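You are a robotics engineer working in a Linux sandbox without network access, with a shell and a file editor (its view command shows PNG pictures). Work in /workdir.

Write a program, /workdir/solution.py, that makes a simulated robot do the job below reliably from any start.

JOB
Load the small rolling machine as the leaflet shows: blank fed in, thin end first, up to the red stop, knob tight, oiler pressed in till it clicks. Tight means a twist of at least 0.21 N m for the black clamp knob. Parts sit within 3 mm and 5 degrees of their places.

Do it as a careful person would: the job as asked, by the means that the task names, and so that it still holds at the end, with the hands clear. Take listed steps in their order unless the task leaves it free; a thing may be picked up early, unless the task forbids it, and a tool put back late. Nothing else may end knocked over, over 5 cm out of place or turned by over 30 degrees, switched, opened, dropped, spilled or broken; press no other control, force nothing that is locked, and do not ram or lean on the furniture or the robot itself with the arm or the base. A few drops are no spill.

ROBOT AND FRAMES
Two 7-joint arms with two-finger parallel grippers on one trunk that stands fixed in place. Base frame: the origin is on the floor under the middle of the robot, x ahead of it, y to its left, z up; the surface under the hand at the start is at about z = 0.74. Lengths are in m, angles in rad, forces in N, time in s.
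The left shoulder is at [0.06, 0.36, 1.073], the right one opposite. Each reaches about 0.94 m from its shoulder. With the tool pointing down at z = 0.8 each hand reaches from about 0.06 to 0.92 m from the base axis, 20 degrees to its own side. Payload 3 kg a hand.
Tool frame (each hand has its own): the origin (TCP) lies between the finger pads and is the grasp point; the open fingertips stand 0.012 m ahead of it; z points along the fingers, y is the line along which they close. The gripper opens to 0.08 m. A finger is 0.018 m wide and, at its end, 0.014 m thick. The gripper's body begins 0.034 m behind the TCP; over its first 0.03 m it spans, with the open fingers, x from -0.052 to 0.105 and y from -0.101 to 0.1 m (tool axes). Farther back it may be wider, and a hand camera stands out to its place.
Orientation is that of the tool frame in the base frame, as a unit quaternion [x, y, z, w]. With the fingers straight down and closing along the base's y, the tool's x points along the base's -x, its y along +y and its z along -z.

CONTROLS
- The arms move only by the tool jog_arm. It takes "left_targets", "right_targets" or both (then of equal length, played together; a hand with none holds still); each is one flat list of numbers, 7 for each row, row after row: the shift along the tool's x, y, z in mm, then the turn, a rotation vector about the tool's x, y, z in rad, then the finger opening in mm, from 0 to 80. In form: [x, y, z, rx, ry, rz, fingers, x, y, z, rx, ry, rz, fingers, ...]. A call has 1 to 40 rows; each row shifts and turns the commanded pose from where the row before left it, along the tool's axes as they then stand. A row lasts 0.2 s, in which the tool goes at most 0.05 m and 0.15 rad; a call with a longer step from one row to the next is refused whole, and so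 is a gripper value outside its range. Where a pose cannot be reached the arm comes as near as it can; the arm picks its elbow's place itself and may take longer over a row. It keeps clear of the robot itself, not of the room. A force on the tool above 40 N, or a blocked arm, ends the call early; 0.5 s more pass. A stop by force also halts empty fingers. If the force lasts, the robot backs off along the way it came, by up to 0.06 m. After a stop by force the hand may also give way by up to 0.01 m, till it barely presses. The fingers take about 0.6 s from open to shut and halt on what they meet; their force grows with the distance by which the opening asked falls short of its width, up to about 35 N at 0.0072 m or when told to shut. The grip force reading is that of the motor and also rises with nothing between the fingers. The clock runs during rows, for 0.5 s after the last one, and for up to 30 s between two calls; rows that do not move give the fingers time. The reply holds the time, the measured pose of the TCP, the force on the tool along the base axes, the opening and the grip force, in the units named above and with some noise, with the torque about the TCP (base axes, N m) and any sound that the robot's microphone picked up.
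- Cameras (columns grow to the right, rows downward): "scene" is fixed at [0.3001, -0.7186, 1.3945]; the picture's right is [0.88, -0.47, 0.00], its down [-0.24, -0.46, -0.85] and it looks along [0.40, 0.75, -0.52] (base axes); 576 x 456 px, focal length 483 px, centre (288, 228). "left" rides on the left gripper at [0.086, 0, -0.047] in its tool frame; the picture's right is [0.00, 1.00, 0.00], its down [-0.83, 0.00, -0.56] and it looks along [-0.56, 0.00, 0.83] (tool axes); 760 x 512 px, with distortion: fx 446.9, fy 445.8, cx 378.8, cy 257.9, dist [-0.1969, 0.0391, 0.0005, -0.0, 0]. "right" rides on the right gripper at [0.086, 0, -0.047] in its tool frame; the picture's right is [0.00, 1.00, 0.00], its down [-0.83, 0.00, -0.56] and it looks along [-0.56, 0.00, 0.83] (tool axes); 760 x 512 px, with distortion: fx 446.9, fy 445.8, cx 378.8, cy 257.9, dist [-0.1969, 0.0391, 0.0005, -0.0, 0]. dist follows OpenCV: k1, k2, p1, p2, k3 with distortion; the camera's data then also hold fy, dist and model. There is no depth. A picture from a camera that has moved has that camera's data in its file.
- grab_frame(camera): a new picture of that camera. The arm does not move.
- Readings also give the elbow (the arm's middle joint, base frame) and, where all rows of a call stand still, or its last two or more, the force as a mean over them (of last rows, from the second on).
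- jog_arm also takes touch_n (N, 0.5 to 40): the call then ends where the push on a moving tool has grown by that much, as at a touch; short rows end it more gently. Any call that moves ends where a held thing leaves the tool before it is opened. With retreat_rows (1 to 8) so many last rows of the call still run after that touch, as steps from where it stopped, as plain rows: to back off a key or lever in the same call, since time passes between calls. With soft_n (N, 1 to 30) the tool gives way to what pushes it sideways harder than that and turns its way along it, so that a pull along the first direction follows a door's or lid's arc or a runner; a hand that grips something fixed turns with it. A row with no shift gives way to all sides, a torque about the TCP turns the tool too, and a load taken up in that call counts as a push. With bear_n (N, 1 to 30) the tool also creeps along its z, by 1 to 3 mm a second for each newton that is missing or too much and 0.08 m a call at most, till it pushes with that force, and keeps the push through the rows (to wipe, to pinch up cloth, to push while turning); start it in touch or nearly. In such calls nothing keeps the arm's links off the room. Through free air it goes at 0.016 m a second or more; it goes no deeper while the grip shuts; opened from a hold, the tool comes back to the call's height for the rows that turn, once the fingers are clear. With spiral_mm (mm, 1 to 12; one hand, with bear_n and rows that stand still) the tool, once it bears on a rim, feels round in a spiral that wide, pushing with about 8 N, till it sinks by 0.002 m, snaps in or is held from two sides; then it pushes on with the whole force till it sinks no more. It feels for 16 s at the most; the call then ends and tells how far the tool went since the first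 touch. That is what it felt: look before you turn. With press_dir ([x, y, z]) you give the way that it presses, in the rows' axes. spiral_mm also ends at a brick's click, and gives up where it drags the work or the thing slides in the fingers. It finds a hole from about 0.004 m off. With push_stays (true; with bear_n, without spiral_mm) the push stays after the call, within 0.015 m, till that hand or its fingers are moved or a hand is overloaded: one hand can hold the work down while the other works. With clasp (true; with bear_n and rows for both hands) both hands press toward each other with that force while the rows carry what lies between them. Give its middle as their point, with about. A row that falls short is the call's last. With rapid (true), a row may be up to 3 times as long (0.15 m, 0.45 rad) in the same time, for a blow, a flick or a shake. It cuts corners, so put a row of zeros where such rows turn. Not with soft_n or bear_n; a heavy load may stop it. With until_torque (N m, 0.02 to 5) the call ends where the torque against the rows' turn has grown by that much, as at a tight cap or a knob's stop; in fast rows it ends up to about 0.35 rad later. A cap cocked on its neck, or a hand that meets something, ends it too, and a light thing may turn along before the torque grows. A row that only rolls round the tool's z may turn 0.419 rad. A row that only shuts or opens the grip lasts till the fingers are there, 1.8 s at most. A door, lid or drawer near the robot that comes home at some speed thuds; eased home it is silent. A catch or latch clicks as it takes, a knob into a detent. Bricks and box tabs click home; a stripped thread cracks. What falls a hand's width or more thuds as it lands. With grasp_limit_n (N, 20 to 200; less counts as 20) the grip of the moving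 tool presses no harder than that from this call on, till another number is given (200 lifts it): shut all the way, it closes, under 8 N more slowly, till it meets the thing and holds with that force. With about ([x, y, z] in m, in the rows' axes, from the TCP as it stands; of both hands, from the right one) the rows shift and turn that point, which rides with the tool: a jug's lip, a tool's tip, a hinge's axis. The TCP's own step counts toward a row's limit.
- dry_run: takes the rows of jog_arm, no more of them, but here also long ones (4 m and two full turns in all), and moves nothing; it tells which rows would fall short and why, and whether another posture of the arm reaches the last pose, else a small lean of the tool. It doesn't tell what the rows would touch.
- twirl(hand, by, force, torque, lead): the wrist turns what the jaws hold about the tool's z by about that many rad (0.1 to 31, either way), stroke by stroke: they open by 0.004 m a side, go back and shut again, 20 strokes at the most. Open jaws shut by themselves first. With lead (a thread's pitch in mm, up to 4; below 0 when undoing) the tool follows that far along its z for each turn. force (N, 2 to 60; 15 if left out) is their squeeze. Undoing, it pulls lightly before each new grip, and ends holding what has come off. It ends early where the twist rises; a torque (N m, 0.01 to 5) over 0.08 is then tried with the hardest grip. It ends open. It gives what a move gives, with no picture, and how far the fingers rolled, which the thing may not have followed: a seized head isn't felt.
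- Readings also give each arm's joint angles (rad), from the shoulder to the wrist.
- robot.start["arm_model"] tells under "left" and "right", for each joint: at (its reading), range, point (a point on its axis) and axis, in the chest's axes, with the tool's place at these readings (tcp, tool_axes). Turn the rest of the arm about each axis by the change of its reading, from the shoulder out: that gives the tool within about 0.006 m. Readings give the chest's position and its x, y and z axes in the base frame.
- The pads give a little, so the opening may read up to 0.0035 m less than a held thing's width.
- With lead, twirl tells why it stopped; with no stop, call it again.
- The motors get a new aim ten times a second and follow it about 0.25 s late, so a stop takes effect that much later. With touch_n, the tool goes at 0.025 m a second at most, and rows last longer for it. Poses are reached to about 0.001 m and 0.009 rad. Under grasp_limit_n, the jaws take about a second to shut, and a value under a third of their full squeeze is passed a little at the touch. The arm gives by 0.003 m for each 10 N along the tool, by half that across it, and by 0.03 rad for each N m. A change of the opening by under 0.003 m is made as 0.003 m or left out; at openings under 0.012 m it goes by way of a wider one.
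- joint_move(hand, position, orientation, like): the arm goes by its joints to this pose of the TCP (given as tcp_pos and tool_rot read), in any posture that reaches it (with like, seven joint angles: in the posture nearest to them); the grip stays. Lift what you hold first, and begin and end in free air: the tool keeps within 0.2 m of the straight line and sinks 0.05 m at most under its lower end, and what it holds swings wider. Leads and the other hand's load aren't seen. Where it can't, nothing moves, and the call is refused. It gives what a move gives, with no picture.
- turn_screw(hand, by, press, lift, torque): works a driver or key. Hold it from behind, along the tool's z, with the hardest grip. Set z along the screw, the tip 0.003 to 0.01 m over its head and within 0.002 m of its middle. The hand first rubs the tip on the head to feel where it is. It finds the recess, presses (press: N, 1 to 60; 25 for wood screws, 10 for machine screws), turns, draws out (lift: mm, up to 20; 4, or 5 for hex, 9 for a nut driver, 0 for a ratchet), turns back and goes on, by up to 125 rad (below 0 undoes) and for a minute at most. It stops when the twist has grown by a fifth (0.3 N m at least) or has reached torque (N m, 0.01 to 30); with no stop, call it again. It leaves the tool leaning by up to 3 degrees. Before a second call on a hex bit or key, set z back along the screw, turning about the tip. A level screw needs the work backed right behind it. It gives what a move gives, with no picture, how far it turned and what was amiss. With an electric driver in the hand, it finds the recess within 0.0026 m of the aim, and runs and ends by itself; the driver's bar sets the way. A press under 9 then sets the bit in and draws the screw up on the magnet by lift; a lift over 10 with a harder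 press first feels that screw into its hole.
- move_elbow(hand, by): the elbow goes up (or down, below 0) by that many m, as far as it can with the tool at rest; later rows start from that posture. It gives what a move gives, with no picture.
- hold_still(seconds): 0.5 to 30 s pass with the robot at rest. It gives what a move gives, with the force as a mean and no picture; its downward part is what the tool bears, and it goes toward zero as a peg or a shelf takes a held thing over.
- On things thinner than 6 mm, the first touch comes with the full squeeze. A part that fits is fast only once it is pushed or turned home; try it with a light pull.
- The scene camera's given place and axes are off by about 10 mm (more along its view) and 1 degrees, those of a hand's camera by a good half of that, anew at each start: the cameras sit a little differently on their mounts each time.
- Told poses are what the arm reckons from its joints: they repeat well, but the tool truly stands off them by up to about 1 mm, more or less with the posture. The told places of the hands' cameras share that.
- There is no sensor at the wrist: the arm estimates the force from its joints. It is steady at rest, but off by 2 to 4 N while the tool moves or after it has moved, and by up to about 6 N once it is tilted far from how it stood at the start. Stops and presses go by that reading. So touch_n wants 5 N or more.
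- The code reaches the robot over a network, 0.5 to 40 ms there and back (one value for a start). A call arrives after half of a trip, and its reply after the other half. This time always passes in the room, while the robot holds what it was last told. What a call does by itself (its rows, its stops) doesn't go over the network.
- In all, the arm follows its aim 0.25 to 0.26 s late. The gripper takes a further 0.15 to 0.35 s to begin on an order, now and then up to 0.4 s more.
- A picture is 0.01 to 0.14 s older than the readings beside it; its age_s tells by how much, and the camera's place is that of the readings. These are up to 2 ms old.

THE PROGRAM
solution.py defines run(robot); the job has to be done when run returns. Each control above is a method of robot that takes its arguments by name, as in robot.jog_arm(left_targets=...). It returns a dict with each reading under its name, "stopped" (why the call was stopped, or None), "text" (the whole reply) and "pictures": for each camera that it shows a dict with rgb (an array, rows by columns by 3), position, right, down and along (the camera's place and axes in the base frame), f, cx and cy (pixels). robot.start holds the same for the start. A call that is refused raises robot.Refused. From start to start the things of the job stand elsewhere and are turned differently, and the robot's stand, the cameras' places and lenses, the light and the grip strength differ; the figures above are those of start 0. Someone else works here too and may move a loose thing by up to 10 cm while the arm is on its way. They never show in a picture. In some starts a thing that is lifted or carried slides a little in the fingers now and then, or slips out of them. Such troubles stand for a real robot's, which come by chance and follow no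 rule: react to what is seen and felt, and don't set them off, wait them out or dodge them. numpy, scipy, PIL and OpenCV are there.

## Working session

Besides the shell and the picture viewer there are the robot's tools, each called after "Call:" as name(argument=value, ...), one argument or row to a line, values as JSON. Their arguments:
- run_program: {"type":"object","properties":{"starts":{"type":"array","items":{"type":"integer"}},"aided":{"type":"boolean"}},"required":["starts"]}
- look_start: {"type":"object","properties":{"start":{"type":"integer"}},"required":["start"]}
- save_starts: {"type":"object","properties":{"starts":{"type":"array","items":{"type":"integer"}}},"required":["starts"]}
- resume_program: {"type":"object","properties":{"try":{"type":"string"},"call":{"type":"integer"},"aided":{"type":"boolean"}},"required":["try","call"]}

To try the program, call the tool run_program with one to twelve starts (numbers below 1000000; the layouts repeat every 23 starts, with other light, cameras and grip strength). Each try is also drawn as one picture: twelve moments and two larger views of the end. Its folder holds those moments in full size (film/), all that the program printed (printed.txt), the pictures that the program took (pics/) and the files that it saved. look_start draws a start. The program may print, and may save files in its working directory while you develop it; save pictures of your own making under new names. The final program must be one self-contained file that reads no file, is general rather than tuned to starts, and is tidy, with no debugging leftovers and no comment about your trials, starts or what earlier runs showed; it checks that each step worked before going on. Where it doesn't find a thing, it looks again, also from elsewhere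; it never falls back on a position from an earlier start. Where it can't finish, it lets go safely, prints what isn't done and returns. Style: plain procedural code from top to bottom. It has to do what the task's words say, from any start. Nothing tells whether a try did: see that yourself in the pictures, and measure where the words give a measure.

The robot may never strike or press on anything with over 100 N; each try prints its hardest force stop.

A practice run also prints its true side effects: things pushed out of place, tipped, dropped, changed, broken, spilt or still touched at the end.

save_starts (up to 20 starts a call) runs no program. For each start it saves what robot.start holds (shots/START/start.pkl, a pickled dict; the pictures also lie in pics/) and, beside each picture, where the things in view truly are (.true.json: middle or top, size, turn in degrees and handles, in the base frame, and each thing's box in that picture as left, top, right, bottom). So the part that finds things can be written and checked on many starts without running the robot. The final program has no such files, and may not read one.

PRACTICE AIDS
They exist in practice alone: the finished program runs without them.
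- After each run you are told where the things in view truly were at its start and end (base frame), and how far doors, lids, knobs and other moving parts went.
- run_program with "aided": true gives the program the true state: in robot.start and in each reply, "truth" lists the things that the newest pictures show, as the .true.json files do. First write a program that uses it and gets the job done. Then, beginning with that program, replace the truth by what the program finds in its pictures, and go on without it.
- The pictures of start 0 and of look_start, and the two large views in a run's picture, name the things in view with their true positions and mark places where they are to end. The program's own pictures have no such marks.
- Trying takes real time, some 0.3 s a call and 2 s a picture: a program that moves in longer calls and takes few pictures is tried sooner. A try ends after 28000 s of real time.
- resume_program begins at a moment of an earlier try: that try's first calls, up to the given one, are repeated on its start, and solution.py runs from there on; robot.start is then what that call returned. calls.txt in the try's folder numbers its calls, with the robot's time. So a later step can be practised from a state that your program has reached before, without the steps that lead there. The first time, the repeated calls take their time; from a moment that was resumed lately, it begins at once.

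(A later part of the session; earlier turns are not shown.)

```bash
cd /workdir && cat src/30_see.py src/40_room.py
```

```text
# ---------------------------------------------------------------- pictures

TOLD = {}                             # each camera's pose in its tool's frame, as it is told
MOUNT = {"left": np.eye(4), "right": np.eye(4)}       # how each camera truly sits, against how it is told


def make_view(hand, picture, tool, opening):
    """A hand camera's picture with its place, the fingers that hide a part of it, and its colour slopes."""
    if hand not in TOLD:
        u, _, vt = np.linalg.svd(np.array([picture["right"], picture["down"], picture["along"]], float).T)
        TOLD[hand] = inv(tool) @ frame(np.array(picture["position"]) * 1000, u @ vt)
    rgb = cv2.GaussianBlur(picture["rgb"].astype(np.float32), (0, 0), 0.7)
    level = cv2.blur(cv2.dilate(rgb, np.ones((9, 9))) + cv2.erode(rgb, np.ones((9, 9))), (3, 3)) / 2 + 25
    gx, gy = (cv2.Sobel(rgb, cv2.CV_32F, *d, scale=1 / 8) / level for d in ((1, 0), (0, 1)))
    return {"hand": hand, "told": tool @ TOLD[hand], "off": np.eye(4),
            "focal": np.array([picture["f"], picture.get("fy", picture["f"])]),
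            "centre": np.array([picture["cx"], picture["cy"]]), "dist": np.array(picture["dist"], float),
            "tool": tool, "fingers": [(FINGER, tool @ turn(EZ, a) @ shift(0, opening / 2, 0)) for a in (0, 180)],
            "rgb": rgb, "slopes": np.dstack([(gx * gx).mean(2), (gx * gy).mean(2), (gy * gy).mean(2)])}


def camera(view):
    return view["told"] @ MOUNT[view["hand"]] @ view["off"]


def project(view, points):
    """The pixels of these points, and which of them lie in the picture."""
    local = carry(inv(camera(view)), points)
    depth = np.maximum(local[..., 2], 1.0)
    x, y = (local[..., 0] / depth).clip(-1.5, 1.5), (local[..., 1] / depth).clip(-1.5, 1.5)
    k1, k2, p1, p2, k3 = view["dist"]
    r2 = x * x + y * y
    bulge = 1 + r2 * (k1 + r2 * (k2 + r2 * k3))
    pixels = np.stack([x * bulge + 2 * p1 * x * y + p2 * (r2 + 2 * x * x),
                       y * bulge + 2 * p2 * x * y + p1 * (r2 + 2 * y * y)], -1) * view["focal"] + view["centre"]
    inside = (local[..., 2] > 20) & (pixels > 4).all(-1) & (pixels < np.array(view["rgb"].shape[1::-1]) - 5).all(-1)
    return pixels, inside


def sample(image, pixels):
    flat = pixels.reshape(-1, 2).astype(np.float32)
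    padded = np.resize(flat, (len(flat) // 1024 + 1, 1024, 2)) if len(flat) else np.zeros((1, 1, 2), np.float32)
    values = cv2.remap(image, padded, None, cv2.INTER_LINEAR, borderMode=cv2.BORDER_REPLICATE)
    return values.reshape(-1, *image.shape[2:])[:len(flat)].reshape(pixels.shape[:-1] + image.shape[2:])


def seen_edges(model, pose, view, others):
    """The model's edge points that this view shows: their numbers, places, pixels and normals in the picture."""
    eye = camera(view)[:3, 3]
    to_eye = carry(inv(pose), eye) - model["at"]
    front1, front2 = (to_eye * model["n1"]).sum(1) > 0, (to_eye * model["n2"]).sum(1) > 0
    index = np.nonzero((front1 != front2) | (model["sharp"] & front1))[0]
    points = carry(pose, model["at"][index])
    pixels, keep = project(view, points)
    for other, other_pose in [(model, pose)] + view["fingers"] + others:
        keep[keep] = ~hidden_by(other, other_pose, points[keep], eye)
    index, points, pixels = index[keep], points[keep], pixels[keep]
    way = project(view, points + model["way"][index] @ pose[:3, :3].T)[0] - pixels
    normals = way[:, ::-1] * (1, -1) / (np.linalg.norm(way, axis=1, keepdims=True) + 1e-9)
    return index, points, pixels, normals


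def edge_strength(view, pixels, normals):
    xx, xy, yy = np.moveaxis(sample(view["slopes"], pixels), -1, 0)
    nx, ny = normals[..., 0], normals[..., 1]
    across = np.maximum(xx * nx * nx + 2 * xy * nx * ny + yy * ny * ny, 0)
    return np.sqrt(across) - np.sqrt(np.maximum(xx + yy - across, 0))


def best_slide(view, pixels, normals, slide):
    """The shift of a whole outline, up to slide pixels, that lays most of it on edges."""
    pixels, normals = pixels[::len(pixels) // 400 + 1], normals[::len(pixels) // 400 + 1]
    steps = np.arange(-slide, slide + 1.0)
    strength = edge_strength(view, pixels[:, None] + steps[:, None] * normals[:, None], normals[:, None])
    strength = ndimage.gaussian_filter1d(strength.clip(0, 0.08), 1.0, axis=1)
    shifts = np.stack(np.meshgrid(steps, steps), -1).reshape(-1, 2)
    shifts = shifts[np.linalg.norm(shifts, axis=1) <= slide]
    gain = strength[np.arange(len(pixels)), np.round(shifts @ normals.T).astype(int) + slide].sum(1)
    return shifts[(gain * (1 - 0.1 * np.linalg.norm(shifts, axis=1) / slide)).argmax()]


def match_edges(model, pose, view, others, reach, slide=0):
    """Looks across each edge point, up to reach pixels, for the edge in the picture.

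    Gives the points, the pixels by which a shift of each would move it, its offset and a weight."""
    index, points, pixels, normals = seen_edges(model, pose, view, others)
    slid = best_slide(view, pixels, normals, slide) if slide and len(index) else np.zeros(2)
    steps = np.arange(-reach - 1.0, reach + 2)
    strength = edge_strength(view, (pixels + slid)[:, None] + steps[:, None] * normals[:, None], normals[:, None])
    before, here, after = strength[:, :-2], strength[:, 1:-1], strength[:, 2:]
    merit = np.where((here > before) & (here >= after), np.sqrt(here.clip(0, 0.15)), 0)
    best = (merit * np.exp(-(steps[1:-1] / reach) ** 2)).argmax(1)
    pick = np.arange(len(best)), best
    bend = np.minimum(before[pick] - 2 * here[pick] + after[pick], -1e-9)
    offset = normals @ slid + steps[1:-1][best] + (0.5 * (before[pick] - after[pick]) / bend).clip(-0.5, 0.5)
    weight = np.where(merit[pick] > 0, ((here[pick] - 0.008) / 0.03).clip(0, 1), 0)
    slope = np.stack([((project(view, points + e)[0] - pixels) * normals).sum(1) for e in np.eye(3)], 1)
    return {"index": index, "points": points, "slope": slope, "offset": offset, "weight": weight}


def twist_rows(found, pose):
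    """How the offsets change as the points shift along and turn about the axes of that pose."""
    axes = pose[:3, :3]
    return np.hstack([found["slope"] @ axes, np.cross(found["points"] - pose[:3, 3], found["slope"]) @ axes])


def robust_step(rows, offset, weight, stiffness, drift, scale):
    """The step that removes the offsets, held back by a spring to where the fit began; strays count little."""
    step = np.zeros(rows.shape[1])
    for ease in (8, 3, 1.5, 1, 1):
        w = weight / (1 + ((offset - rows @ step) / (scale * ease)) ** 2) ** 2
        step = np.linalg.solve((rows.T * w) @ rows + np.diag(stiffness), rows.T @ (w * offset) - stiffness * drift)
    return step


def find_mount(hand, views):
    """Sets a camera's mount roughly, by where its pictures show the pads of the open fingers."""
    views = [v for v in views if v["hand"] == hand]
    MOUNT[hand] = np.eye(4)
    steady = cv2.GaussianBlur(np.median([v["slopes"] for v in views], axis=0), (0, 0), 2.5)
    view = {**views[0], "fingers": [], "slopes": steady}
    fingers = [(pad, pose) for pad, (_, pose) in zip(PADS, views[0]["fingers"])]
    points = np.vstack([carry(pose, pad["at"][::2]) for pad, pose in fingers])
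    ways = np.vstack([pad["way"][::2] @ pose[:3, :3].T for pad, pose in fingers])
    shifts = np.mgrid[-21:21.1:1.4, -21:21.1:1.4, -32:32.1:2].reshape(3, -1).T
    points = points - (shifts @ view["told"][:3, :3].T)[:, None]
    pixels, inside = project(view, points)
    along = project(view, points + ways)[0] - pixels
    normals = along[..., ::-1] * (1, -1) / np.linalg.norm(along, axis=-1, keepdims=True)
    gain = (edge_strength(view, pixels, normals).clip(0, 0.1) * inside).sum(1)
    MOUNT[hand] = shift(*shifts[gain.argmax()])


def calibrate(machine, views, others):
    """Fits the machine's pose, both cameras' mounts and each view's small error of pose together."""
    hands = list(MOUNT)
    spread = np.r_[50, 50, 3, 1e-4, 1e-4, 0.1, np.tile([10, 10, 15, 0.012, 0.012, 0.012], 2),
                   np.tile([0.6, 0.6, 0.6, 8e-4, 8e-4, 8e-4], len(views))]
    for reach, slide in ((3, 20), (3, 12), (3, 6), (3, 3), (3, 0), (2, 0), (2, 0)):
        rows, offset, weight = [], [], []
        for i, view in enumerate(views):
            bare = {**view, "fingers": [], "off": np.eye(4)}
            found = [match_edges(MACHINE, machine, view, others, reach, slide)]
            found += [match_edges(pad, pose, bare, [], reach, slide // 3) for pad, (_, pose) in zip(PADS, view["fingers"])]
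            for edges in found:
                row = np.zeros((len(edges["offset"]), len(spread)))
                mount = 6 + 6 * hands.index(view["hand"])
                row[:, mount:mount + 6] = -twist_rows(edges, camera(view))
                if edges is found[0]:
                    row[:, :6], row[:, 18 + 6 * i:24 + 6 * i] = twist_rows(edges, machine), row[:, mount:mount + 6]
                rows.append(row), offset.append(edges["offset"]), weight.append(edges["weight"])
        drift = np.concatenate([np.zeros(6)] + [np.r_[p[:3, 3], rotvec(p)]
                                                for p in [MOUNT[h] for h in hands] + [v["off"] for v in views]])
        step = robust_step(np.vstack(rows), np.concatenate(offset), 0.2 * np.concatenate(weight),
                           spread ** -2.0, drift, 0.5 + max(reach, slide / 2) / 3).reshape(-1, 6)
        machine = nudged(machine, step[0])
        for hand, change in zip(hands, step[1:3]):
            MOUNT[hand] = nudged(MOUNT[hand], change)
        for view, change in zip(views, step[3:]):
            view["off"] = nudged(view["off"], change)
    return machine


def refine(model, pose, views, others, spread, passes, axes=np.eye(3), pivot=None):
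    """Fits a thing's pose to the pictures; spread tells how far it may be off along and about these axes."""
    origin = frame(carry(pose, model["middle"]) if pivot is None else pivot, axes)
    drift = np.zeros(6)
    for reach, slide in passes:
        found = [match_edges(model, pose, v, others, reach, slide) for v in views]
        step = robust_step(np.vstack([twist_rows(f, origin) for f in found]),
                           np.concatenate([f["offset"] for f in found]),
                           0.3 * np.concatenate([f["weight"] for f in found]),
                           np.asarray(spread, float) ** -2, drift, 0.5 + reach / 3)
        moved = nudged(origin, step)
        pose, origin, drift = moved @ inv(origin) @ pose, frame(moved[:3, 3], axes), drift + step
    return pose


def edge_support(model, pose, views, others):
    """The share of the model's visible edges that the pictures bear out, and how many points were in view."""
    found = [match_edges(model, pose, v, others, 2) for v in views]
    good = np.concatenate([f["weight"] * np.exp(-(f["offset"] / 1.2) ** 2) for f in found])
    return good.sum() / max(len(good), 1), len(good)


# ---------------------------------------------------------------- colours

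BENCH_TINT = {}                       # the bench's colour in each camera, against which all others are judged
CELL = 4.0
PLAN_X, PLAN_Y = np.arange(440, 1090, CELL), np.arange(-780, 660, CELL)
PLAN = np.stack(np.meshgrid(PLAN_X, PLAN_Y, indexing="ij"), -1)


def outline_mask(view, things, grow):
    """The pixels that these things cover."""
    mask = np.zeros(view["rgb"].shape[:2], np.uint8)
    for model, pose in things:
        for part in model["solids"]:
            corners = carry(pose, part["corners"])
            if len(corners) <= 12:
                share = np.linspace(0, 1, 7)[:, None, None, None]
                corners = (corners * share + corners[:, None] * (1 - share)).reshape(-1, 3)
            corners = corners[carry(inv(camera(view)), corners)[:, 2] > 10]
            if len(corners) > 2:
                cv2.fillConvexPoly(mask, cv2.convexHull(project(view, corners)[0].round().astype(np.int32)), 1)
    return cv2.dilate(mask, np.ones((2 * grow + 1,) * 2, np.uint8)) > 0


def colours(view):
    """For each colour of the job, where the picture shows it."""
    if "colours" not in view:
        level = np.log(view["rgb"] + 6)
        tint = np.dstack([level[..., 0] - level[..., 1], level[..., 0] - level[..., 2]])
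        free = ~outline_mask(view, view["fingers"], 12)
        if view["hand"] not in BENCH_TINT:
            lit = tint[free & (level[..., 1] > np.percentile(level[..., 1], 30)) & (tint[..., 0] > -0.1)]
            BENCH_TINT[view["hand"]] = np.median(lit[lit[:, 1] > np.percentile(lit[:, 1], 80)], axis=0)
        rg, rb = np.moveaxis(tint - BENCH_TINT[view["hand"]], -1, 0)
        bench = (np.abs(rg) < 0.07) & (np.abs(rb) < 0.15)
        light = level[..., 1] - np.median(level[..., 1][bench] if bench.mean() > 0.02 else level[..., 1])
        red = rg > 0.62
        green = (rg < -0.35) & (rb - rg > -0.12)
        blue = (rb < -0.8) & (rb - rg < -0.33)
        plain = (rb < -0.17) & ~green & ~blue
        view["free"] = free
        view["colours"] = {"red": red, "green": green, "blue": blue, "bench": bench,
                           "gold": ((rb > 0.25) | (rg > 0.14)) & ~red,
                           "black": plain & (light < -0.55), "grey": plain & (light > -0.7)}
    return view["colours"]


def colour_votes(view, colour, points, blind=None):
    """For each point whether the picture shows that colour there, and whether it can tell."""
    shown = colours(view)[colour]
    pixels, counts = project(view, points)
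    column, row = np.moveaxis(np.where(counts[..., None], pixels, 0).round().astype(int), -1, 0)
    counts &= view["free"][row, column] if blind is None else (view["free"] & ~blind)[row, column]
    return shown[row, column] & counts, counts


def plan_view(views, colour, heights, blinds=None):
    """Over the bench, the share of the pictures that show that colour at these heights."""
    points = np.dstack([PLAN, np.broadcast_to(heights, PLAN.shape[:2])])
    votes = [colour_votes(v, colour, points, b) for v, b in zip(views, blinds or [None] * len(views))]
    return (np.sum([v[0] for v in votes], 0) / (np.sum([v[1] for v in votes], 0) + 0.3)).astype(np.float32)


def best_overlay(patches, yaws, z):
    """Where a pattern of rectangles, each on its plan view and with its weight, fits best: the score and the pose."""
    size = int(max(np.abs(box).max() for _, box, _ in patches) * 1.2 / CELL) + 2
    x, y = np.meshgrid(*[np.arange(-size, size + 1) * CELL] * 2, indexing="ij")
    best = -np.inf, None
    for yaw in yaws:
        c, s = np.cos(np.radians(yaw)), np.sin(np.radians(yaw))
        u, v = c * x + s * y, c * y - s * x
        score = 0
        for plan, (x0, x1, y0, y1), weight in patches:
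            kernel = ((u >= x0) & (u <= x1) & (v >= y0) & (v <= y1)).astype(np.float32)
            score = score + cv2.filter2D(plan, -1, kernel * weight / kernel.sum(), borderType=cv2.BORDER_CONSTANT)
        if score.max() > best[0]:
            best = score.max(), shift(*PLAN[np.unravel_index(score.argmax(), score.shape)], z) @ turn(EZ, yaw)
    return best


def spot_machine(views, bench_z):
    """The machine by its pattern: a bright rail with dark pockets, the dark lid and the black rack beside it."""
    grey, black = (plan_view(views, c, bench_z + RAIL_Z) for c in ("grey", "black"))
    low_bench, low_black = (plan_view(views, c, bench_z + 2) for c in ("bench", "black"))
    lid = plan_view(views, "black", bench_z + 123)
    return best_overlay([(grey, (-30, 44, -180, -120), 0.2), (grey, (-92, -60, -20, 10), 0.1),
                         *[(black, (-18, 18, y - 10, y + 10), 0.1) for y in (*REST_YS, STUD[1])],
                         (lid, (-88, 88, 120, 205), 0.15), (low_black, (-120, -80, -365, -75), 0.1),
                         (low_black, (-178, -132, 20, 125), 0.1), (low_bench, (-30, 44, -335, -315), 0.05)],
                        range(-12, 13, 3), bench_z)



# ---------------------------------------------------------------- what is known of the room

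SCENE = {"bench": 740.0, "top": None, "machine": None, "leaflet": None}
PARTS = {}                            # the pose of each loose part, by its name
LAST_SEEN = {}                        # for a part that has gone missing, where it last was
DONE = []                             # the parts that are fitted
HELD = {}                             # for a hand that holds a part: its name and its pose in the tool's frame
MAP_CORNER, MAP_SIZE = np.array([400.0, -800.0]), (800, 1500)
GAPS = np.array([1, 2, 3, 5, 8, 12, 20])
TRAVEL_Z = 140.0                      # an empty hand travels this high, above any loose part
CARRY_GAP = 20.0                      # a load goes only this far above what is under it, so that it cannot fall far


def kind(name):
    return name.split()[-1]


def model_of(name):
    return MODELS[kind(name)]


def loose_parts():
    return [name for name in PARTS if name not in DONE]


def surroundings(*left_out):
    """The things that may hide something or stand in the way, each as its model and its pose."""
    fixed = [(m, SCENE[key]) for m, key in ((MACHINE, "machine"), (LEAFLET, "leaflet")) if SCENE[key] is not None]
    return fixed + [(model_of(name), pose) for name, pose in PARTS.items() if name not in left_out]


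def height_map(things):
    """For each mm of the bench, how high these things stand on it."""
    heights = np.zeros(MAP_SIZE, np.float32)
    for model, pose in things:
        for part in model["solids"]:
            corners = carry(pose, part["corners"]) - (*MAP_CORNER, SCENE["bench"])
            low = np.floor(corners[:, :2].min(0)).astype(int).clip(0, MAP_SIZE)
            high = (np.ceil(corners[:, :2].max(0)).astype(int) + 1).clip(0, MAP_SIZE)
            x, y = np.ogrid[low[0]:high[0], low[1]:high[1]]
            top = np.full(high - low, np.inf)
            for a, b, c, d in ConvexHull(corners).equations:
                if c > 1e-3:
                    top = np.minimum(top, (0.3 * np.hypot(a, b) - d - a * x - b * y) / c)
            for a, b, d in ConvexHull(corners[:, :2]).equations:
                top[a * x + b * y + d > 0.3] = 0
            patch = heights[low[0]:high[0], low[1]:high[1]]
            patch[:] = np.maximum(patch, top)
    return heights


def widened(heights, gap):
    return cv2.dilate(heights, cv2.getStructuringElement(cv2.MORPH_ELLIPSE, (2 * gap + 1,) * 2))


def obstacle_map(things):
    """The height map, widened by each of the gaps."""
    layers = [height_map(things)]
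    for step in np.diff(np.r_[0, GAPS]):
        layers.append(widened(layers[-1], int(step)))
    return np.dstack(layers[1:])


def height_at(heights, points):
    cell = np.round(points[..., :2] - MAP_CORNER).astype(int).clip(0, np.array(MAP_SIZE) - 1)
    return heights[cell[..., 0], cell[..., 1]] + SCENE["bench"]


def carry_all(poses, points):
    return points @ poses[:, :3, :3].transpose(0, 2, 1) + poses[:, None, :3, 3]


def gap_of(obstacles, points, headroom):
    """For each set of points, the widest of the gaps that they keep; headroom is the share of it kept from above."""
    spare = (points[..., 2:] - height_at(obstacles, points)).min(-2)
    return np.where(spare >= np.maximum(GAPS * headroom, 0.8), GAPS, 0).max(-1)


# ---------------------------------------------------------------- what the arms can reach

SHOULDER = {}
ROLL_MIDDLE, ROLL_SWING = {"left": 45.0, "right": -45.0}, 164.0
UPPER_ARM, FOREARM, WRIST_OFFSET, WRIST_BACK = 326.6, 392.8, 88.0, 207.0
DOWN = np.diag([-1.0, 1.0, -1.0, 1.0])
HAND_SKIN, FINGER_SKIN = skin(HAND["solids"], 9.0), skin(FINGER["solids"], 4.0)
HAND_SKIN = HAND_SKIN[depth_in(HAND, HAND_SKIN) < 1]
WRIST_SKIN = np.vstack([ring(-EZ * 66 * np.cos(a), EZ, 66 * np.sin(a), n) for a, n in ((0, 1), (0.5, 8), (1, 14), (1.5, 18))])


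def posture(hand, tools):
    """For each tool pose: the reach to spare, the wrist's roll and its bend to spare, and its two joints."""
    z = tools[:, :3, 2]
    back = tools[:, :3, 3] - WRIST_BACK * z
    along = ((back - SHOULDER[hand]) * z).sum(1)
    across = back - SHOULDER[hand] - along[:, None] * z
    radius = np.linalg.norm(across, axis=1)
    out = across / radius[:, None]
    stretch = np.hypot(along, radius - WRIST_OFFSET)
    roll = np.degrees(np.arctan2((out * tools[:, :3, 1]).sum(1), -(out * tools[:, :3, 0]).sum(1)))
    corner = np.arccos(((FOREARM ** 2 + stretch ** 2 - UPPER_ARM ** 2) / (2 * FOREARM * stretch)).clip(-1, 1))
    return {"stretch": stretch, "reach": np.minimum(UPPER_ARM + FOREARM - stretch, stretch - 220),
            "roll": (roll - ROLL_MIDDLE[hand] + 180) % 360 - 180,
            "bend": np.degrees(np.arctan2(radius - WRIST_OFFSET, along) - corner) + 21,
            "joints": np.stack([back, back - WRIST_OFFSET * out], 1)}


def strain(hand, tools):
    """A cost for each tool pose that grows toward the arm's limits and is endless beyond them."""
    arm = posture(hand, tools)
    spare = np.array([arm["reach"] - 4, ROLL_SWING - 14 - np.abs(arm["roll"]), arm["bend"] - 4])
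    cost = (3 * np.exp(-spare.clip(0) / np.array([[14], [14], [8]]))).sum(0)
    return np.where((spare > 0).all(0), cost, np.inf)


def finger_points(opening):
    one = FINGER_SKIN + EY * opening / 2
    return np.vstack([one, one * (1, -1, 1)])


def body_points(hand, tools):
    wrist = posture(hand, tools)["joints"][:, :, None] + WRIST_SKIN
    return np.concatenate([carry_all(tools, HAND_SKIN), wrist.reshape(len(tools), 2 * len(WRIST_SKIN), 3)], 1)


def lean_and_yaw(tool):
    """A tool's turn, split into a turn about the vertical and then a lean."""
    level = upright(tool, EZ, -EZ)[:3, :3]
    return rotvec(tool[:3, :3] @ level.T), np.arctan2(-level[0, 1], level[1, 1])


def sweep(hand, start, end):
    """Poses, three to a row, along the straight way between two; the hand turns the way round that its wrist allows."""
    (lean0, yaw0), (lean1, yaw1) = lean_and_yaw(start), lean_and_yaw(end)
    ways = []
    for swing in (yaw1 - yaw0 + np.pi) % (2 * np.pi) - np.pi + np.array([0, -2 * np.pi, 2 * np.pi]):
        count = 3 * int(1 + max(np.linalg.norm(end[:3, 3] - start[:3, 3]) / 41, np.hypot(swing, np.linalg.norm(lean1 - lean0)) / 0.125))
        ways.append(np.array([frame(start[:3, 3] * (1 - s) + end[:3, 3] * s,
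                                    rot(lean0 * (1 - s) + lean1 * s) @ rot(EZ * (yaw0 + swing * s)) @ DOWN[:3, :3])
                              for s in np.linspace(0, 1, count + 1)]))
        if np.abs(np.diff(posture(hand, ways[-1])["roll"])).max() < 180:
            return ways[-1]
    return ways[0]


def line(start, end, stride=42.0, swing=0.13):
    """Poses in even steps from one pose to another, without the first."""
    way, spin = end[:3, 3] - start[:3, 3], rotvec(end[:3, :3] @ start[:3, :3].T)
    count = int(max(np.linalg.norm(way) / stride, np.linalg.norm(spin) / swing)) + 1
    return [frame(start[:3, 3] + way * s, rot(spin * s) @ start[:3, :3]) for s in np.arange(1, count + 1) / count]
```

```bash
cd /workdir && cat src/50_move.py src/60_find.py
```

```text
# ---------------------------------------------------------------- moving and looking

LINK = {}                             # the robot and its newest readings
JAWS = {"left": 80.0, "right": 80.0}  # the opening last asked of each hand
AIM = {}                              # the pose last asked of each hand
HEARD = []                            # what the microphone has picked up
OTHER = {"left": "right", "right": "left"}


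class Trouble(Exception):
    """A step did not go as it should."""


class OutOfReach(Trouble):
    """An arm came to one of its limits."""


def order(control, **arguments):
    try:
        LINK["reply"] = getattr(LINK["robot"], control)(**arguments)
    except LINK["robot"].Refused as refusal:
        raise Trouble(f"{control} was refused: {refusal}")
    HEARD.append(str(LINK["reply"].get("heard", "")))
    return LINK["reply"]


def reading(hand, name):
    return np.array(LINK["reply"][f"{hand}_{name}"], float)


def tool_pose(hand):
    return frame(reading(hand, "tcp_pos") * 1000, Rotation.from_quat(reading(hand, "tool_rot")).as_matrix())


def width(hand):
    return float(reading(hand, "grip_width")) * 1000


def follow(hand, poses, still=0, **options):
    """Leads the tool through the poses, and tells why it was stopped, if it was."""
    path = [AIM[hand]] + list(poses)
    steps = [inv(a) @ b for a, b in zip(path, poses)] + [np.eye(4)] * still
    rows = np.array([[*step[:3, 3], *rotvec(step), JAWS[hand]] for step in steps])
    AIM[hand] = path[-1]
    for first in range(0, len(rows), 40):
        reply = order("jog_arm", **{f"{hand}_targets": rows[first:first + 40].ravel().tolist()}, **options)
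        if "row's line" in reply["text"]:
            on_line = [pose for a, b in zip(path, poses) for pose in [a] + line(a, b, 0.1, 0.002)]
            AIM[hand] = min(on_line, key=lambda pose, now=tool_pose(hand): np.hypot(*miss(pose, now)))
        elif reply["stopped"] or "out of reach" in reply["text"]:
            AIM[hand] = tool_pose(hand)
        else:
            continue
        break
    if hand in HELD and (width(hand) < 4 or "left the tool" in reply["text"]):
        name = HELD.pop(hand)[0]
        LAST_SEEN[name] = tool_pose(hand)[:3, 3]
        raise Trouble(f"the {name} has slipped out of the fingers")
    return reply["stopped"]


def set_jaws(hand, opening):
    JAWS[hand] = float(np.clip(opening, 0, 80))
    follow(hand, [], still=2)


def miss(a, b):
    """How far two poses lie apart, in mm and in degrees."""
    return np.linalg.norm(a[:3, 3] - b[:3, 3]), np.degrees(np.linalg.norm(rotvec(inv(a) @ b)))


def move(hand, poses, still=0):
    """A move through free air, which has to arrive."""
    stopped = follow(hand, poses, still)
    distance, angle = miss(tool_pose(hand), poses[-1])
    if stopped:
        raise Trouble(f"the {hand} hand was stopped on its way: {stopped}")
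    if distance > 12 or angle > 5:
        raise OutOfReach(f"the {hand} hand cannot get there")
    now, aim = tool_pose(hand), AIM[hand]     # the arm rounds its aim; a larger gap is an error in the note of it
    gap, twist = now[:3, 3] - aim[:3, 3], rotvec(now @ inv(aim))
    AIM[hand] = frame(now[:3, 3] - gap.clip(-0.6, 0.6), rot(-twist.clip(-0.006, 0.006)) @ now[:3, :3])


def load_points(hand):
    """Points on the fingers and on what they hold, in the tool's frame."""
    points = finger_points(max(width(hand), JAWS[hand]))
    if hand in HELD:
        name, in_hand = HELD[hand]
        points = np.vstack([points, carry(in_hand, skin(model_of(name)["solids"], 8.0))])
    return points


def lift_needed(hand, tools, gap, margin, lowest=0.0):
    """By how much each tool pose must be raised to keep all that goes with it the margin above what is within the gap."""
    points = np.concatenate([body_points(hand, tools), carry_all(tools, load_points(hand))], 1)
    floor = height_at(widened(height_map(surroundings()), gap), points) + margin
    return (np.maximum(floor, SCENE["bench"] + lowest) - points[..., 2]).max(1)


def lift_to_travel(hand, tools):
    return lift_needed(hand, tools, 20, CARRY_GAP) if hand in HELD else lift_needed(hand, tools, 20, 15, TRAVEL_Z)


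def route(hand, start, end):
    """The way from one pose to another, which rises and sinks once to clear all that lies between them."""
    across = sweep(hand, start, end)
    for _ in range(3):
        heights = ndimage.maximum_filter1d(across[:, 2, 3] + lift_to_travel(hand, across), 7)
        if hand in HELD:
            heights[[0, -1]] = np.maximum(heights[[0, -1]], (start[2, 3], end[2, 3]))
        else:
            heights = np.maximum(heights.max(), across[:, 2, 3])
        across[:, 2, 3] = np.minimum(np.maximum.accumulate(heights), np.maximum.accumulate(heights[::-1])[::-1])
        too_far = (posture(hand, across)["stretch"] - UPPER_ARM - FOREARM + 3).clip(0)
        if too_far.max() < 1:
            break
        inward = (SHOULDER[hand] - across[:, :3, 3]) * (1, 1, 0)
        across[:, :3, 3] += inward * (too_far / np.linalg.norm(inward, axis=1))[:, None]
    stations = [start, *across[::3], end]
    return [pose for a, b in zip(stations, stations[1:]) for pose in line(a, b, 48, 0.145)]


def unwind(hand):
    """Brings an arm that has come to a joint's end back to an easy posture, high over the bench."""
    place = np.array([620, SHOULDER[hand][1], SCENE["bench"] + 300])
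    follow(hand, route(hand, AIM[hand], frame(place, AIM[hand][:3, :3])))
    if np.linalg.norm(tool_pose(hand)[:3, 3] - place) < 100:
        order("joint_move", hand=hand, position=(place / 1000).tolist(), orientation=[0.0, 1.0, 0.0, 0.0],
              like=[float(angle) for angle in LINK["robot"].start[f"{hand}_joint angles"]])
        AIM[hand] = tool_pose(hand)


def go(hand, target):
    try:
        move(hand, route(hand, AIM[hand], target), still=1)
    except OutOfReach:
        log("   UNWIND")
        unwind(hand)
        move(hand, route(hand, AIM[hand], target), still=1)


def park(hand):
    parking = shift(SHOULDER[hand][0] + 330, SHOULDER[hand][1] * 1.3, SCENE["bench"] + 330) @ DOWN
    if miss(tool_pose(hand), parking)[0] > 30:
        go(hand, parking)


def travel(hand, target):
    park(OTHER[hand])
    go(hand, target)


def snap(hand):
    picture = LINK["robot"].grab_frame(camera=hand)["pictures"][hand]
    return make_view(hand, picture, tool_pose(hand), width(hand))


CAMERA_IN_TOOL = shift(86, 0, -47) @ turn(EY, -34.2) @ turn(EZ, 90)


def viewpoints(target, azimuths, elevations, distance):
    """Tool poses whose camera looks at the target along each of these azimuths, down by each of these elevations."""
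    return np.array([frame(target) @ turn(EZ, a) @ turn(EY, 90 + e) @ turn(EZ, 90) @ shift(0, 0, -distance)
                     @ inv(CAMERA_IN_TOOL) for a, e in zip(azimuths, elevations)])


def look_at(hand, target, azimuth, elevation, distance):
    """A picture of the target, from as near to the wished side as the arm gets."""
    sideways, up = (g.ravel() for g in np.meshgrid(np.arange(-90, 91, 10), np.arange(-30, 21, 5)))
    tools = viewpoints(target, azimuth + sideways, elevation + up, distance)
    cost = strain(hand, tools) + (sideways / 25) ** 2 + (up / 10) ** 2
    cost[lift_to_travel(hand, tools) > 0] = np.inf
    if np.isinf(cost.min()):
        return []
    JAWS[hand] = 80.0
    travel(hand, tools[cost.argmin()])
    return [snap(hand)]


# For each hand: the point of the machine's frame to look at, the azimuth, the elevation and the distance.
SURVEY = {"right": [((-60, -330, 0), -60, 62, 400), ((-80, -320, 0), 0, 66, 400), ((-40, -220, 0), 75, 55, 390),
                    ((-10, -140, 20), 35, 78, 330), ((0, -100, 40), 5, 42, 300)],
          "left": [((-60, 180, 0), 55, 62, 400), ((-90, 170, 0), 0, 66, 400), ((-60, 110, 0), -75, 58, 400),
                   ((-20, -30, 20), -35, 78, 330), ((0, -60, 40), -5, 42, 300)]}


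def survey():
    views = []
    for hand, looks in SURVEY.items():
        for point, *side in looks:
            views += look_at(hand, carry(SCENE["machine"], point), *side)
    return views


def connect(robot):
    """Takes in the robot's stand; gives the pictures of the start."""
    LINK.update(robot=robot, reply=robot.start)
    chest = frame(np.array(robot.start["chest position"]) * 1000, np.array(robot.start["chest axes"], float).T)
    for hand in JAWS:
        AIM[hand] = tool_pose(hand)
        SHOULDER[hand] = carry(chest, np.array(robot.start["arm_model"][hand]["point"][1]) * 1000)
    return [make_view(hand, robot.start["pictures"][hand], tool_pose(hand), width(hand)) for hand in JAWS]

# ---------------------------------------------------------------- finding the parts

VOXEL = 3.0
ROUGH = [(3, 8), (3, 4), (3, 0), (2, 0)]
PAINTED = {k: skin([MODELS[k]["solids"][i] for i in solids], 7.0) for k, (_, solids) in PAINT.items()}
BODY_MIDDLE = {"pusher": (0, 0, 34), "oiler": (0, 0, 30)}
SKINS = {k: skin(model["solids"], 5.0) for k, model in MODELS.items()}


def stance(part_kind, axis, degrees):
    """The part as it lies on a level top, with its middle over the origin."""
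    pose = turn(axis, degrees)
    middle = carry(pose, MODELS[part_kind]["middle"])
    return shift(-middle[0], -middle[1], -carry(pose, MODELS[part_kind]["corners"])[:, 2].min()) @ pose


def middle_of(name, pose=None):
    return carry(PARTS[name] if pose is None else pose, model_of(name)["middle"])


def blind_spots(view, colour):
    """The pixels in which the machine or the leaflet may pass for a part of that colour."""
    if "fixed" not in view:
        view["fixed"] = outline_mask(view, surroundings(*PARTS), 2)
    return view["fixed"] & (colour in ("black", "grey"))


def colour_share(views, colour, points, blinds):
    votes = [colour_votes(view, colour, points, blind) for view, blind in zip(views, blinds)]
    return np.sum([v[0] for v in votes], 0) / (np.sum([v[1] for v in votes], 0) + 0.3)


def in_sight(view, points, others):
    """Which of these points none of the other things hides."""
    seen = np.ones(len(points), bool)
    for model, pose in others:
        seen[seen] = ~hidden_by(model, pose, points[seen], camera(view)[:3, 3])
    return seen


def colour_match(part_kind, pose, views, others):
    """How much of the part's unhidden outline its colour fills, less what spills over it: 0 to 1."""
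    colour, painted = PAINT[part_kind]
    solids = [MODELS[part_kind]["solids"][i] for i in painted]
    filled, total = 0, 1
    for view in views:
        outlines = [project(view, carry(pose, part["corners"]))[0].round().astype(np.int32) for part in solids]
        low = (np.vstack(outlines).min(0) - 14).clip(0)
        crop = np.s_[low[1]:max(np.vstack(outlines)[:, 1].max() + 14, 0), low[0]:max(np.vstack(outlines)[:, 0].max() + 14, 0)]
        shown, free = colours(view)[colour][crop], view["free"][crop]
        if shown.size:
            inside = np.zeros(shown.shape, np.uint8)
            for outline in outlines:
                cv2.fillConvexPoly(inside, cv2.convexHull(outline - low.astype(np.int32)), 1)
            around = (widened(inside, 12) > widened(inside, 2)) & ~blind_spots(view, colour)[crop]
            area = (free & (inside > 0)).sum() * in_sight(view, carry(pose, PAINTED[part_kind][::2]), others).mean()
            filled += min((shown & free & (inside > 0)).sum(), area)
            total += area + (shown & free & around).sum()
    return filled / total


def judge(part_kind, pose, views, others):
    """A fit with its merit (0 to 1) and its weight of evidence, by the part's edges and its colour."""
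    support, count = edge_support(MODELS[part_kind], pose, views, others)
    match = colour_match(part_kind, pose, views, others)
    usual = abs(angle_between(pose[:3, 2], EZ) - STANCES[part_kind][0][1]) < 20
    return {"pose": pose, "merit": support * min(1.0, match / 0.5) * min(1.0, count / 40),
            "evidence": (support - 0.2) * count * match * (1.0 if usual else 0.85)}


def fit_lying(part_kind, pose, views, others, leaning=False):
    """Fits a part that lies still. Unless it may lean, its height and tilt are kept."""
    tilt = (6.0 if leaning else 0.05) / MODELS[part_kind]["radius"]
    spread = [6, 6, 4 if leaning else 0.4, tilt, tilt, 0.2]
    return judge(part_kind, refine(MODELS[part_kind], pose, views, others, spread, ROUGH), views, others)


def best_fit(part_kind, guesses, views, others):
    """The best of the fits from these guesses; a leaning one counts only where it is clearly better."""
    views = [v for v in views if project(v, carry(guesses[0], SKINS[part_kind]))[1].any()]
    if not views:
        return {"pose": guesses[0], "merit": 0.0, "evidence": 0.0}
    level = max((fit_lying(part_kind, guess, views, others) for guess in guesses), key=lambda fit: fit["evidence"])
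    leaning = fit_lying(part_kind, level["pose"], views, others, True)
    better = leaning["merit"] > level["merit"] + (0.06 if len(views) > 1 else 0.15)
    differs = max(angle_between(leaning["pose"][2, :3], level["pose"][2, :3]), abs(leaning["pose"][2, 3] - level["pose"][2, 3])) > 3
    return leaning if better and differs else level


def look_alikes(part_kind, pose):
    """The pose, and those that are easily taken for it: turned about the vertical, or end for end."""
    centre = frame(carry(pose, BODY_MIDDLE.get(part_kind, MODELS[part_kind]["middle"])))
    angles = (0, 30, 60) if part_kind == "stop" else (0, 20, 40) if part_kind == "knob" else (0, 180)
    return [centre @ turn(EZ, angle) @ inv(centre) @ pose for angle in angles]


def guesses_at(part_kind, spot, views, blinds, ground):
    """The poses near this spot that lay most of the part within its colour, for each way it can lie."""
    half = int((MODELS[part_kind]["radius"] + 24) / VOXEL)
    corner = np.array([*(spot - half * VOXEL), SCENE["bench"]])
    size = np.array([2 * half + 1, 2 * half + 1, int((2 * MODELS[part_kind]["radius"] + 30) / VOXEL)]).clip(max=(99, 99, 54))
    share = colour_share(views, PAINT[part_kind][0], np.moveaxis(np.indices(size), 0, -1) * VOXEL + corner, blinds)
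    share = ndimage.gaussian_filter(share, 0.7)
    span = 45 if part_kind == "stop" else 18
    offsets = np.mgrid[-span:span + 1:3, -span:span + 1:3, :1].reshape(3, -1).T + (*spot, SCENE["bench"])
    guesses = []
    for number, lie in enumerate(STANCES[part_kind]):
        period = 360 // SECTORS[part_kind] if lie[1] % 180 == 0 else 360
        tries = []
        for yaw in range(0, period, 4 if part_kind == "guard" else 10):
            pose = turn(EZ, yaw) @ stance(part_kind, *lie)
            lowest = carry(pose, SKINS[part_kind])
            lowest = lowest[lowest[:, 2] < 12][::3] + offsets[:, None]
            places = offsets + np.outer((height_at(ground, lowest) - lowest[..., 2]).max(1).clip(0), EZ)
            cells = np.round((carry(pose, PAINTED[part_kind][::2]) + places[:, None] - corner) / VOXEL).astype(int).clip(0, size - 1)
            gain = share[cells[..., 0], cells[..., 1], cells[..., 2]].mean(1)
            tries.append((gain.max(), shift(*places[gain.argmax()]) @ pose))
        gains = np.array([t[0] for t in tries])
        peaks = [t for t, top in zip(tries, ndimage.maximum_filter1d(gains, 5, mode="wrap")) if t[0] >= top]
        guesses += sorted(peaks, key=lambda t: -t[0])[:2] + ([] if number or part_kind == "guard" else tries[::2])
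    best = max(gain for gain, _ in guesses)
    return [pose for gain, pose in guesses if gain > max(0.75 * best, 0.15)]


def over_bench(points):
    cells = np.round((points[..., :2] - PLAN[0, 0]) / CELL).astype(int).clip(0, np.array(PLAN.shape[:2]) - 1)
    return SCENE["top"][cells[..., 0], cells[..., 1]]


def colour_hull(part_kind, views, others, corner, size, step):
    """On a grid of points, the share of the pictures that show the part's colour, of those that can see the point."""
    colour = PAINT[part_kind][0]
    points = np.moveaxis(np.indices(size), 0, -1) * step + corner
    votes = [colour_votes(view, colour, points, blind_spots(view, colour)) for view in views]
    highest = height_at(widened(height_map(others), 20), points) + 2 * MODELS[part_kind]["radius"]
    some = (np.sum([shown for shown, _ in votes], 0) >= 2) & over_bench(points) & (points[..., 2] < highest)
    able = np.array([counts[some] & in_sight(view, points[some], others) for view, (_, counts) in zip(views, votes)])
    agree = (able & np.array([shown[some] for shown, _ in votes])).sum(0)
    share = np.zeros(size, np.float32)
    share[some] = np.where(agree >= 2, agree / (able.sum(0) + 0.2), 0)
    return share


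def lumps(share, count):
    """The grid cells of the largest lumps in a colour hull."""
    labels = ndimage.label(ndimage.binary_dilation(share > 0.75, iterations=2))[0] * (share > 0.75)
    sizes = np.bincount(labels.ravel())[1:]
    return [np.argwhere(labels == 1 + k) for k in np.argsort(-sizes)[:count] if sizes[k] > max(5, 0.15 * sizes.max())]


def tumbled_guesses(part_kind, views, share, corner, cells):
    """Poses of any tilt in which a part lies within a lump of its colour and spans it in each picture."""
    painted = PAINTED[part_kind][::len(PAINTED[part_kind]) // 120 + 1]
    lump, centre = cells * VOXEL + corner, painted.mean(0)
    compass = ring(np.zeros(3), EZ, 1.0, 12)[:, :2].T
    spans = [(project(view, lump)[0] @ compass).max(0) for view in views]
    random = np.random.default_rng(0)

    def fill(axes, places):
        points = (painted - centre) @ axes.transpose(0, 2, 1) + places[:, None]
        within = ndimage.map_coordinates(share, np.moveaxis((points - corner) / VOXEL, -1, 0), order=1).mean(1)
        short = [(span - (project(view, points)[0] @ compass).max(1)).clip(0).mean(1) for view, span in zip(views, spans)]
        return within - np.mean(short, 0) / 15

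    axes, places = Rotation.random(400, random).as_matrix(), np.tile(lump.mean(0), (400, 1))
    score = fill(axes, places)
    for size in np.geomspace(10, 1, 70):
        new_axes = Rotation.from_rotvec(random.normal(0, size / MODELS[part_kind]["radius"], places.shape)).as_matrix() @ axes
        new_places = places + random.normal(0, size / 2, places.shape)
        new_score = fill(new_axes, new_places)
        better = new_score > score
        axes[better], places[better], score[better] = new_axes[better], new_places[better], new_score[better]
        kept = np.argsort(-score)[:int(len(score) * 0.985)]
        axes, places, score = axes[kept], places[kept], score[kept]
    guesses = []
    for pose in (frame(place, turned_axes) @ frame(-centre) for place, turned_axes in zip(places, axes)):
        if all(max(apart(part_kind, pose, other)) > 10 for other in guesses):
            guesses.append(pose)
    return guesses[:24]


def search_tumbled(part_kind, views, others, near):
    """Fits of a part that may have fallen near this spot and come to rest in any way."""
    corner = np.array([*(near[:2] - 70 * VOXEL), SCENE["bench"]])
    share = colour_hull(part_kind, views, others, corner, (141, 141, 56), VOXEL)
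    smooth, found = ndimage.gaussian_filter(share, 0.6), []
    for cells in lumps(share, 2):
        fits = [fit_lying(part_kind, guess, views, others, True) for guess in tumbled_guesses(part_kind, views, smooth, corner, cells)]
        fits = [fit_lying(part_kind, fit["pose"], views, others, True) for fit in sorted(fits, key=lambda f: -f["evidence"])[:8]]
        found.append(max(fits, key=lambda fit: fit["evidence"]))
    return found


def blank_guesses(views):
    """The blank shows as a long bright strip with nothing bright beside it, at whatever height it lies."""
    found = []
    for z in (7, 26, RAIL_Z + 7, AXIS_Z):
        grey = plan_view(views, "grey", SCENE["bench"] + z)
        strip = [(grey, (-150, 150, -4, 4), 1.0), (grey, (-150, 150, 12, 20), -0.6), (grey, (-150, 150, -20, -12), -0.6)]
        pose = best_overlay(strip, range(0, 180, 4), SCENE["bench"] + z)[1]
        yaw = np.degrees(np.arctan2(pose[1, 0], pose[0, 0]))
        found.append(best_overlay(strip, yaw + np.arange(-3, 4), SCENE["bench"] + z))
    return [pose @ turn(EZ, flip) @ turn(EZ, 90) @ turn(EX, 90) @ shift(0, 0, along)
            for _, pose in sorted(found, key=lambda f: -f[0])[:3] for flip in (0, 180) for along in (-10, 0, 10)]


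def search(part_kind, views, others, near=None):
    """Where the pictures show a part of this kind: a list of fits, the best first."""
    colour = PAINT[part_kind][0]
    if part_kind == "blank":
        groups = [blank_guesses(views)]
    else:
        blinds = [blind_spots(view, colour) for view in views]
        ground = cv2.erode(height_map(surroundings(*PARTS)), np.ones((7, 7)))
        heights = (118, 28) if part_kind == "guard" else (14, 38) if part_kind in ("rest", "pusher", "stop") else (15,)
        floor = height_at(ground, PLAN).clip(max=SCENE["bench"] + (0 if part_kind == "guard" else PLATE_Z))
        plan = ndimage.gaussian_filter(np.max([plan_view(views, colour, floor + z, blinds) for z in heights], 0), 2.0)
        if near is not None:
            plan[np.linalg.norm(PLAN - near[:2], axis=-1) > 160] = 0
        peaks = np.nonzero((plan >= ndimage.maximum_filter(plan, 11)) & (plan > max(0.2, 0.45 * plan.max())))
        spots = PLAN[peaks][np.argsort(-plan[peaks])][:6]
        groups = [guesses_at(part_kind, spot, views, blinds, ground) for spot in spots]
    found = [best_fit(part_kind, guesses, views, others) for guesses in groups if guesses]
    found = [best_fit(part_kind, look_alikes(part_kind, fit["pose"]), views, others) for fit in found if fit["merit"] > 0.1]
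    if near is not None:
        found += [{**fit, "evidence": 0.9 * fit["evidence"]} for fit in search_tumbled(part_kind, views, others, near)]
    for model, pose in others:
        found = [f for f in found if (depth_in(model, carry(inv(pose) @ f["pose"], PAINTED[part_kind])) > -2).mean() < 0.3]
    return sorted(found, key=lambda fit: -fit["evidence"])


def find_leaflet(views):
    """The leaflet by the edge where the bench's colour gives way to paper, then by its outline."""
    others = [(MACHINE, SCENE["machine"])]
    blinds = [outline_mask(view, others, 2) for view in views]
    bench = plan_view(views, "bench", SCENE["bench"], blinds)
    paper = plan_view(views, "grey", SCENE["bench"], blinds)
    paper[(PLAN[..., 0] < SCENE["machine"][0, 3] + 40)] = 0
    _, pose = best_overlay([(bench, (-24, -4, -210, 210), 1.0), (bench, (4, 60, -210, 210), -1.0), (paper, (4, 60, -210, 210), 0.5),
                            (bench, (0, 40, 215, 245), 0.3), (bench, (0, 40, -245, -215), 0.3)], range(-30, 31, 3), SCENE["bench"])
    return refine(LEAFLET, pose, views, others, [10, 20, 0.1, 1e-3, 1e-3, 0.05], [(3, 20), (3, 10), (3, 4), (2, 0)])


def find_top(views):
    """Where the bench's top is, short of its edges."""
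    patches, count = ndimage.label(ndimage.binary_opening(plan_view(views, "bench", SCENE["bench"]) > 0.45, iterations=2))
    sizes = np.bincount(patches.ravel())[1:]
    cells = np.argwhere(np.isin(patches, 1 + np.nonzero(sizes > 0.2 * sizes.max())[0]))
    top = cv2.fillConvexPoly(np.zeros(PLAN.shape[:2], np.uint8), cv2.convexHull(cells[:, ::-1].astype(np.int32)), 1)
    return ndimage.binary_erosion(top, iterations=4)
```

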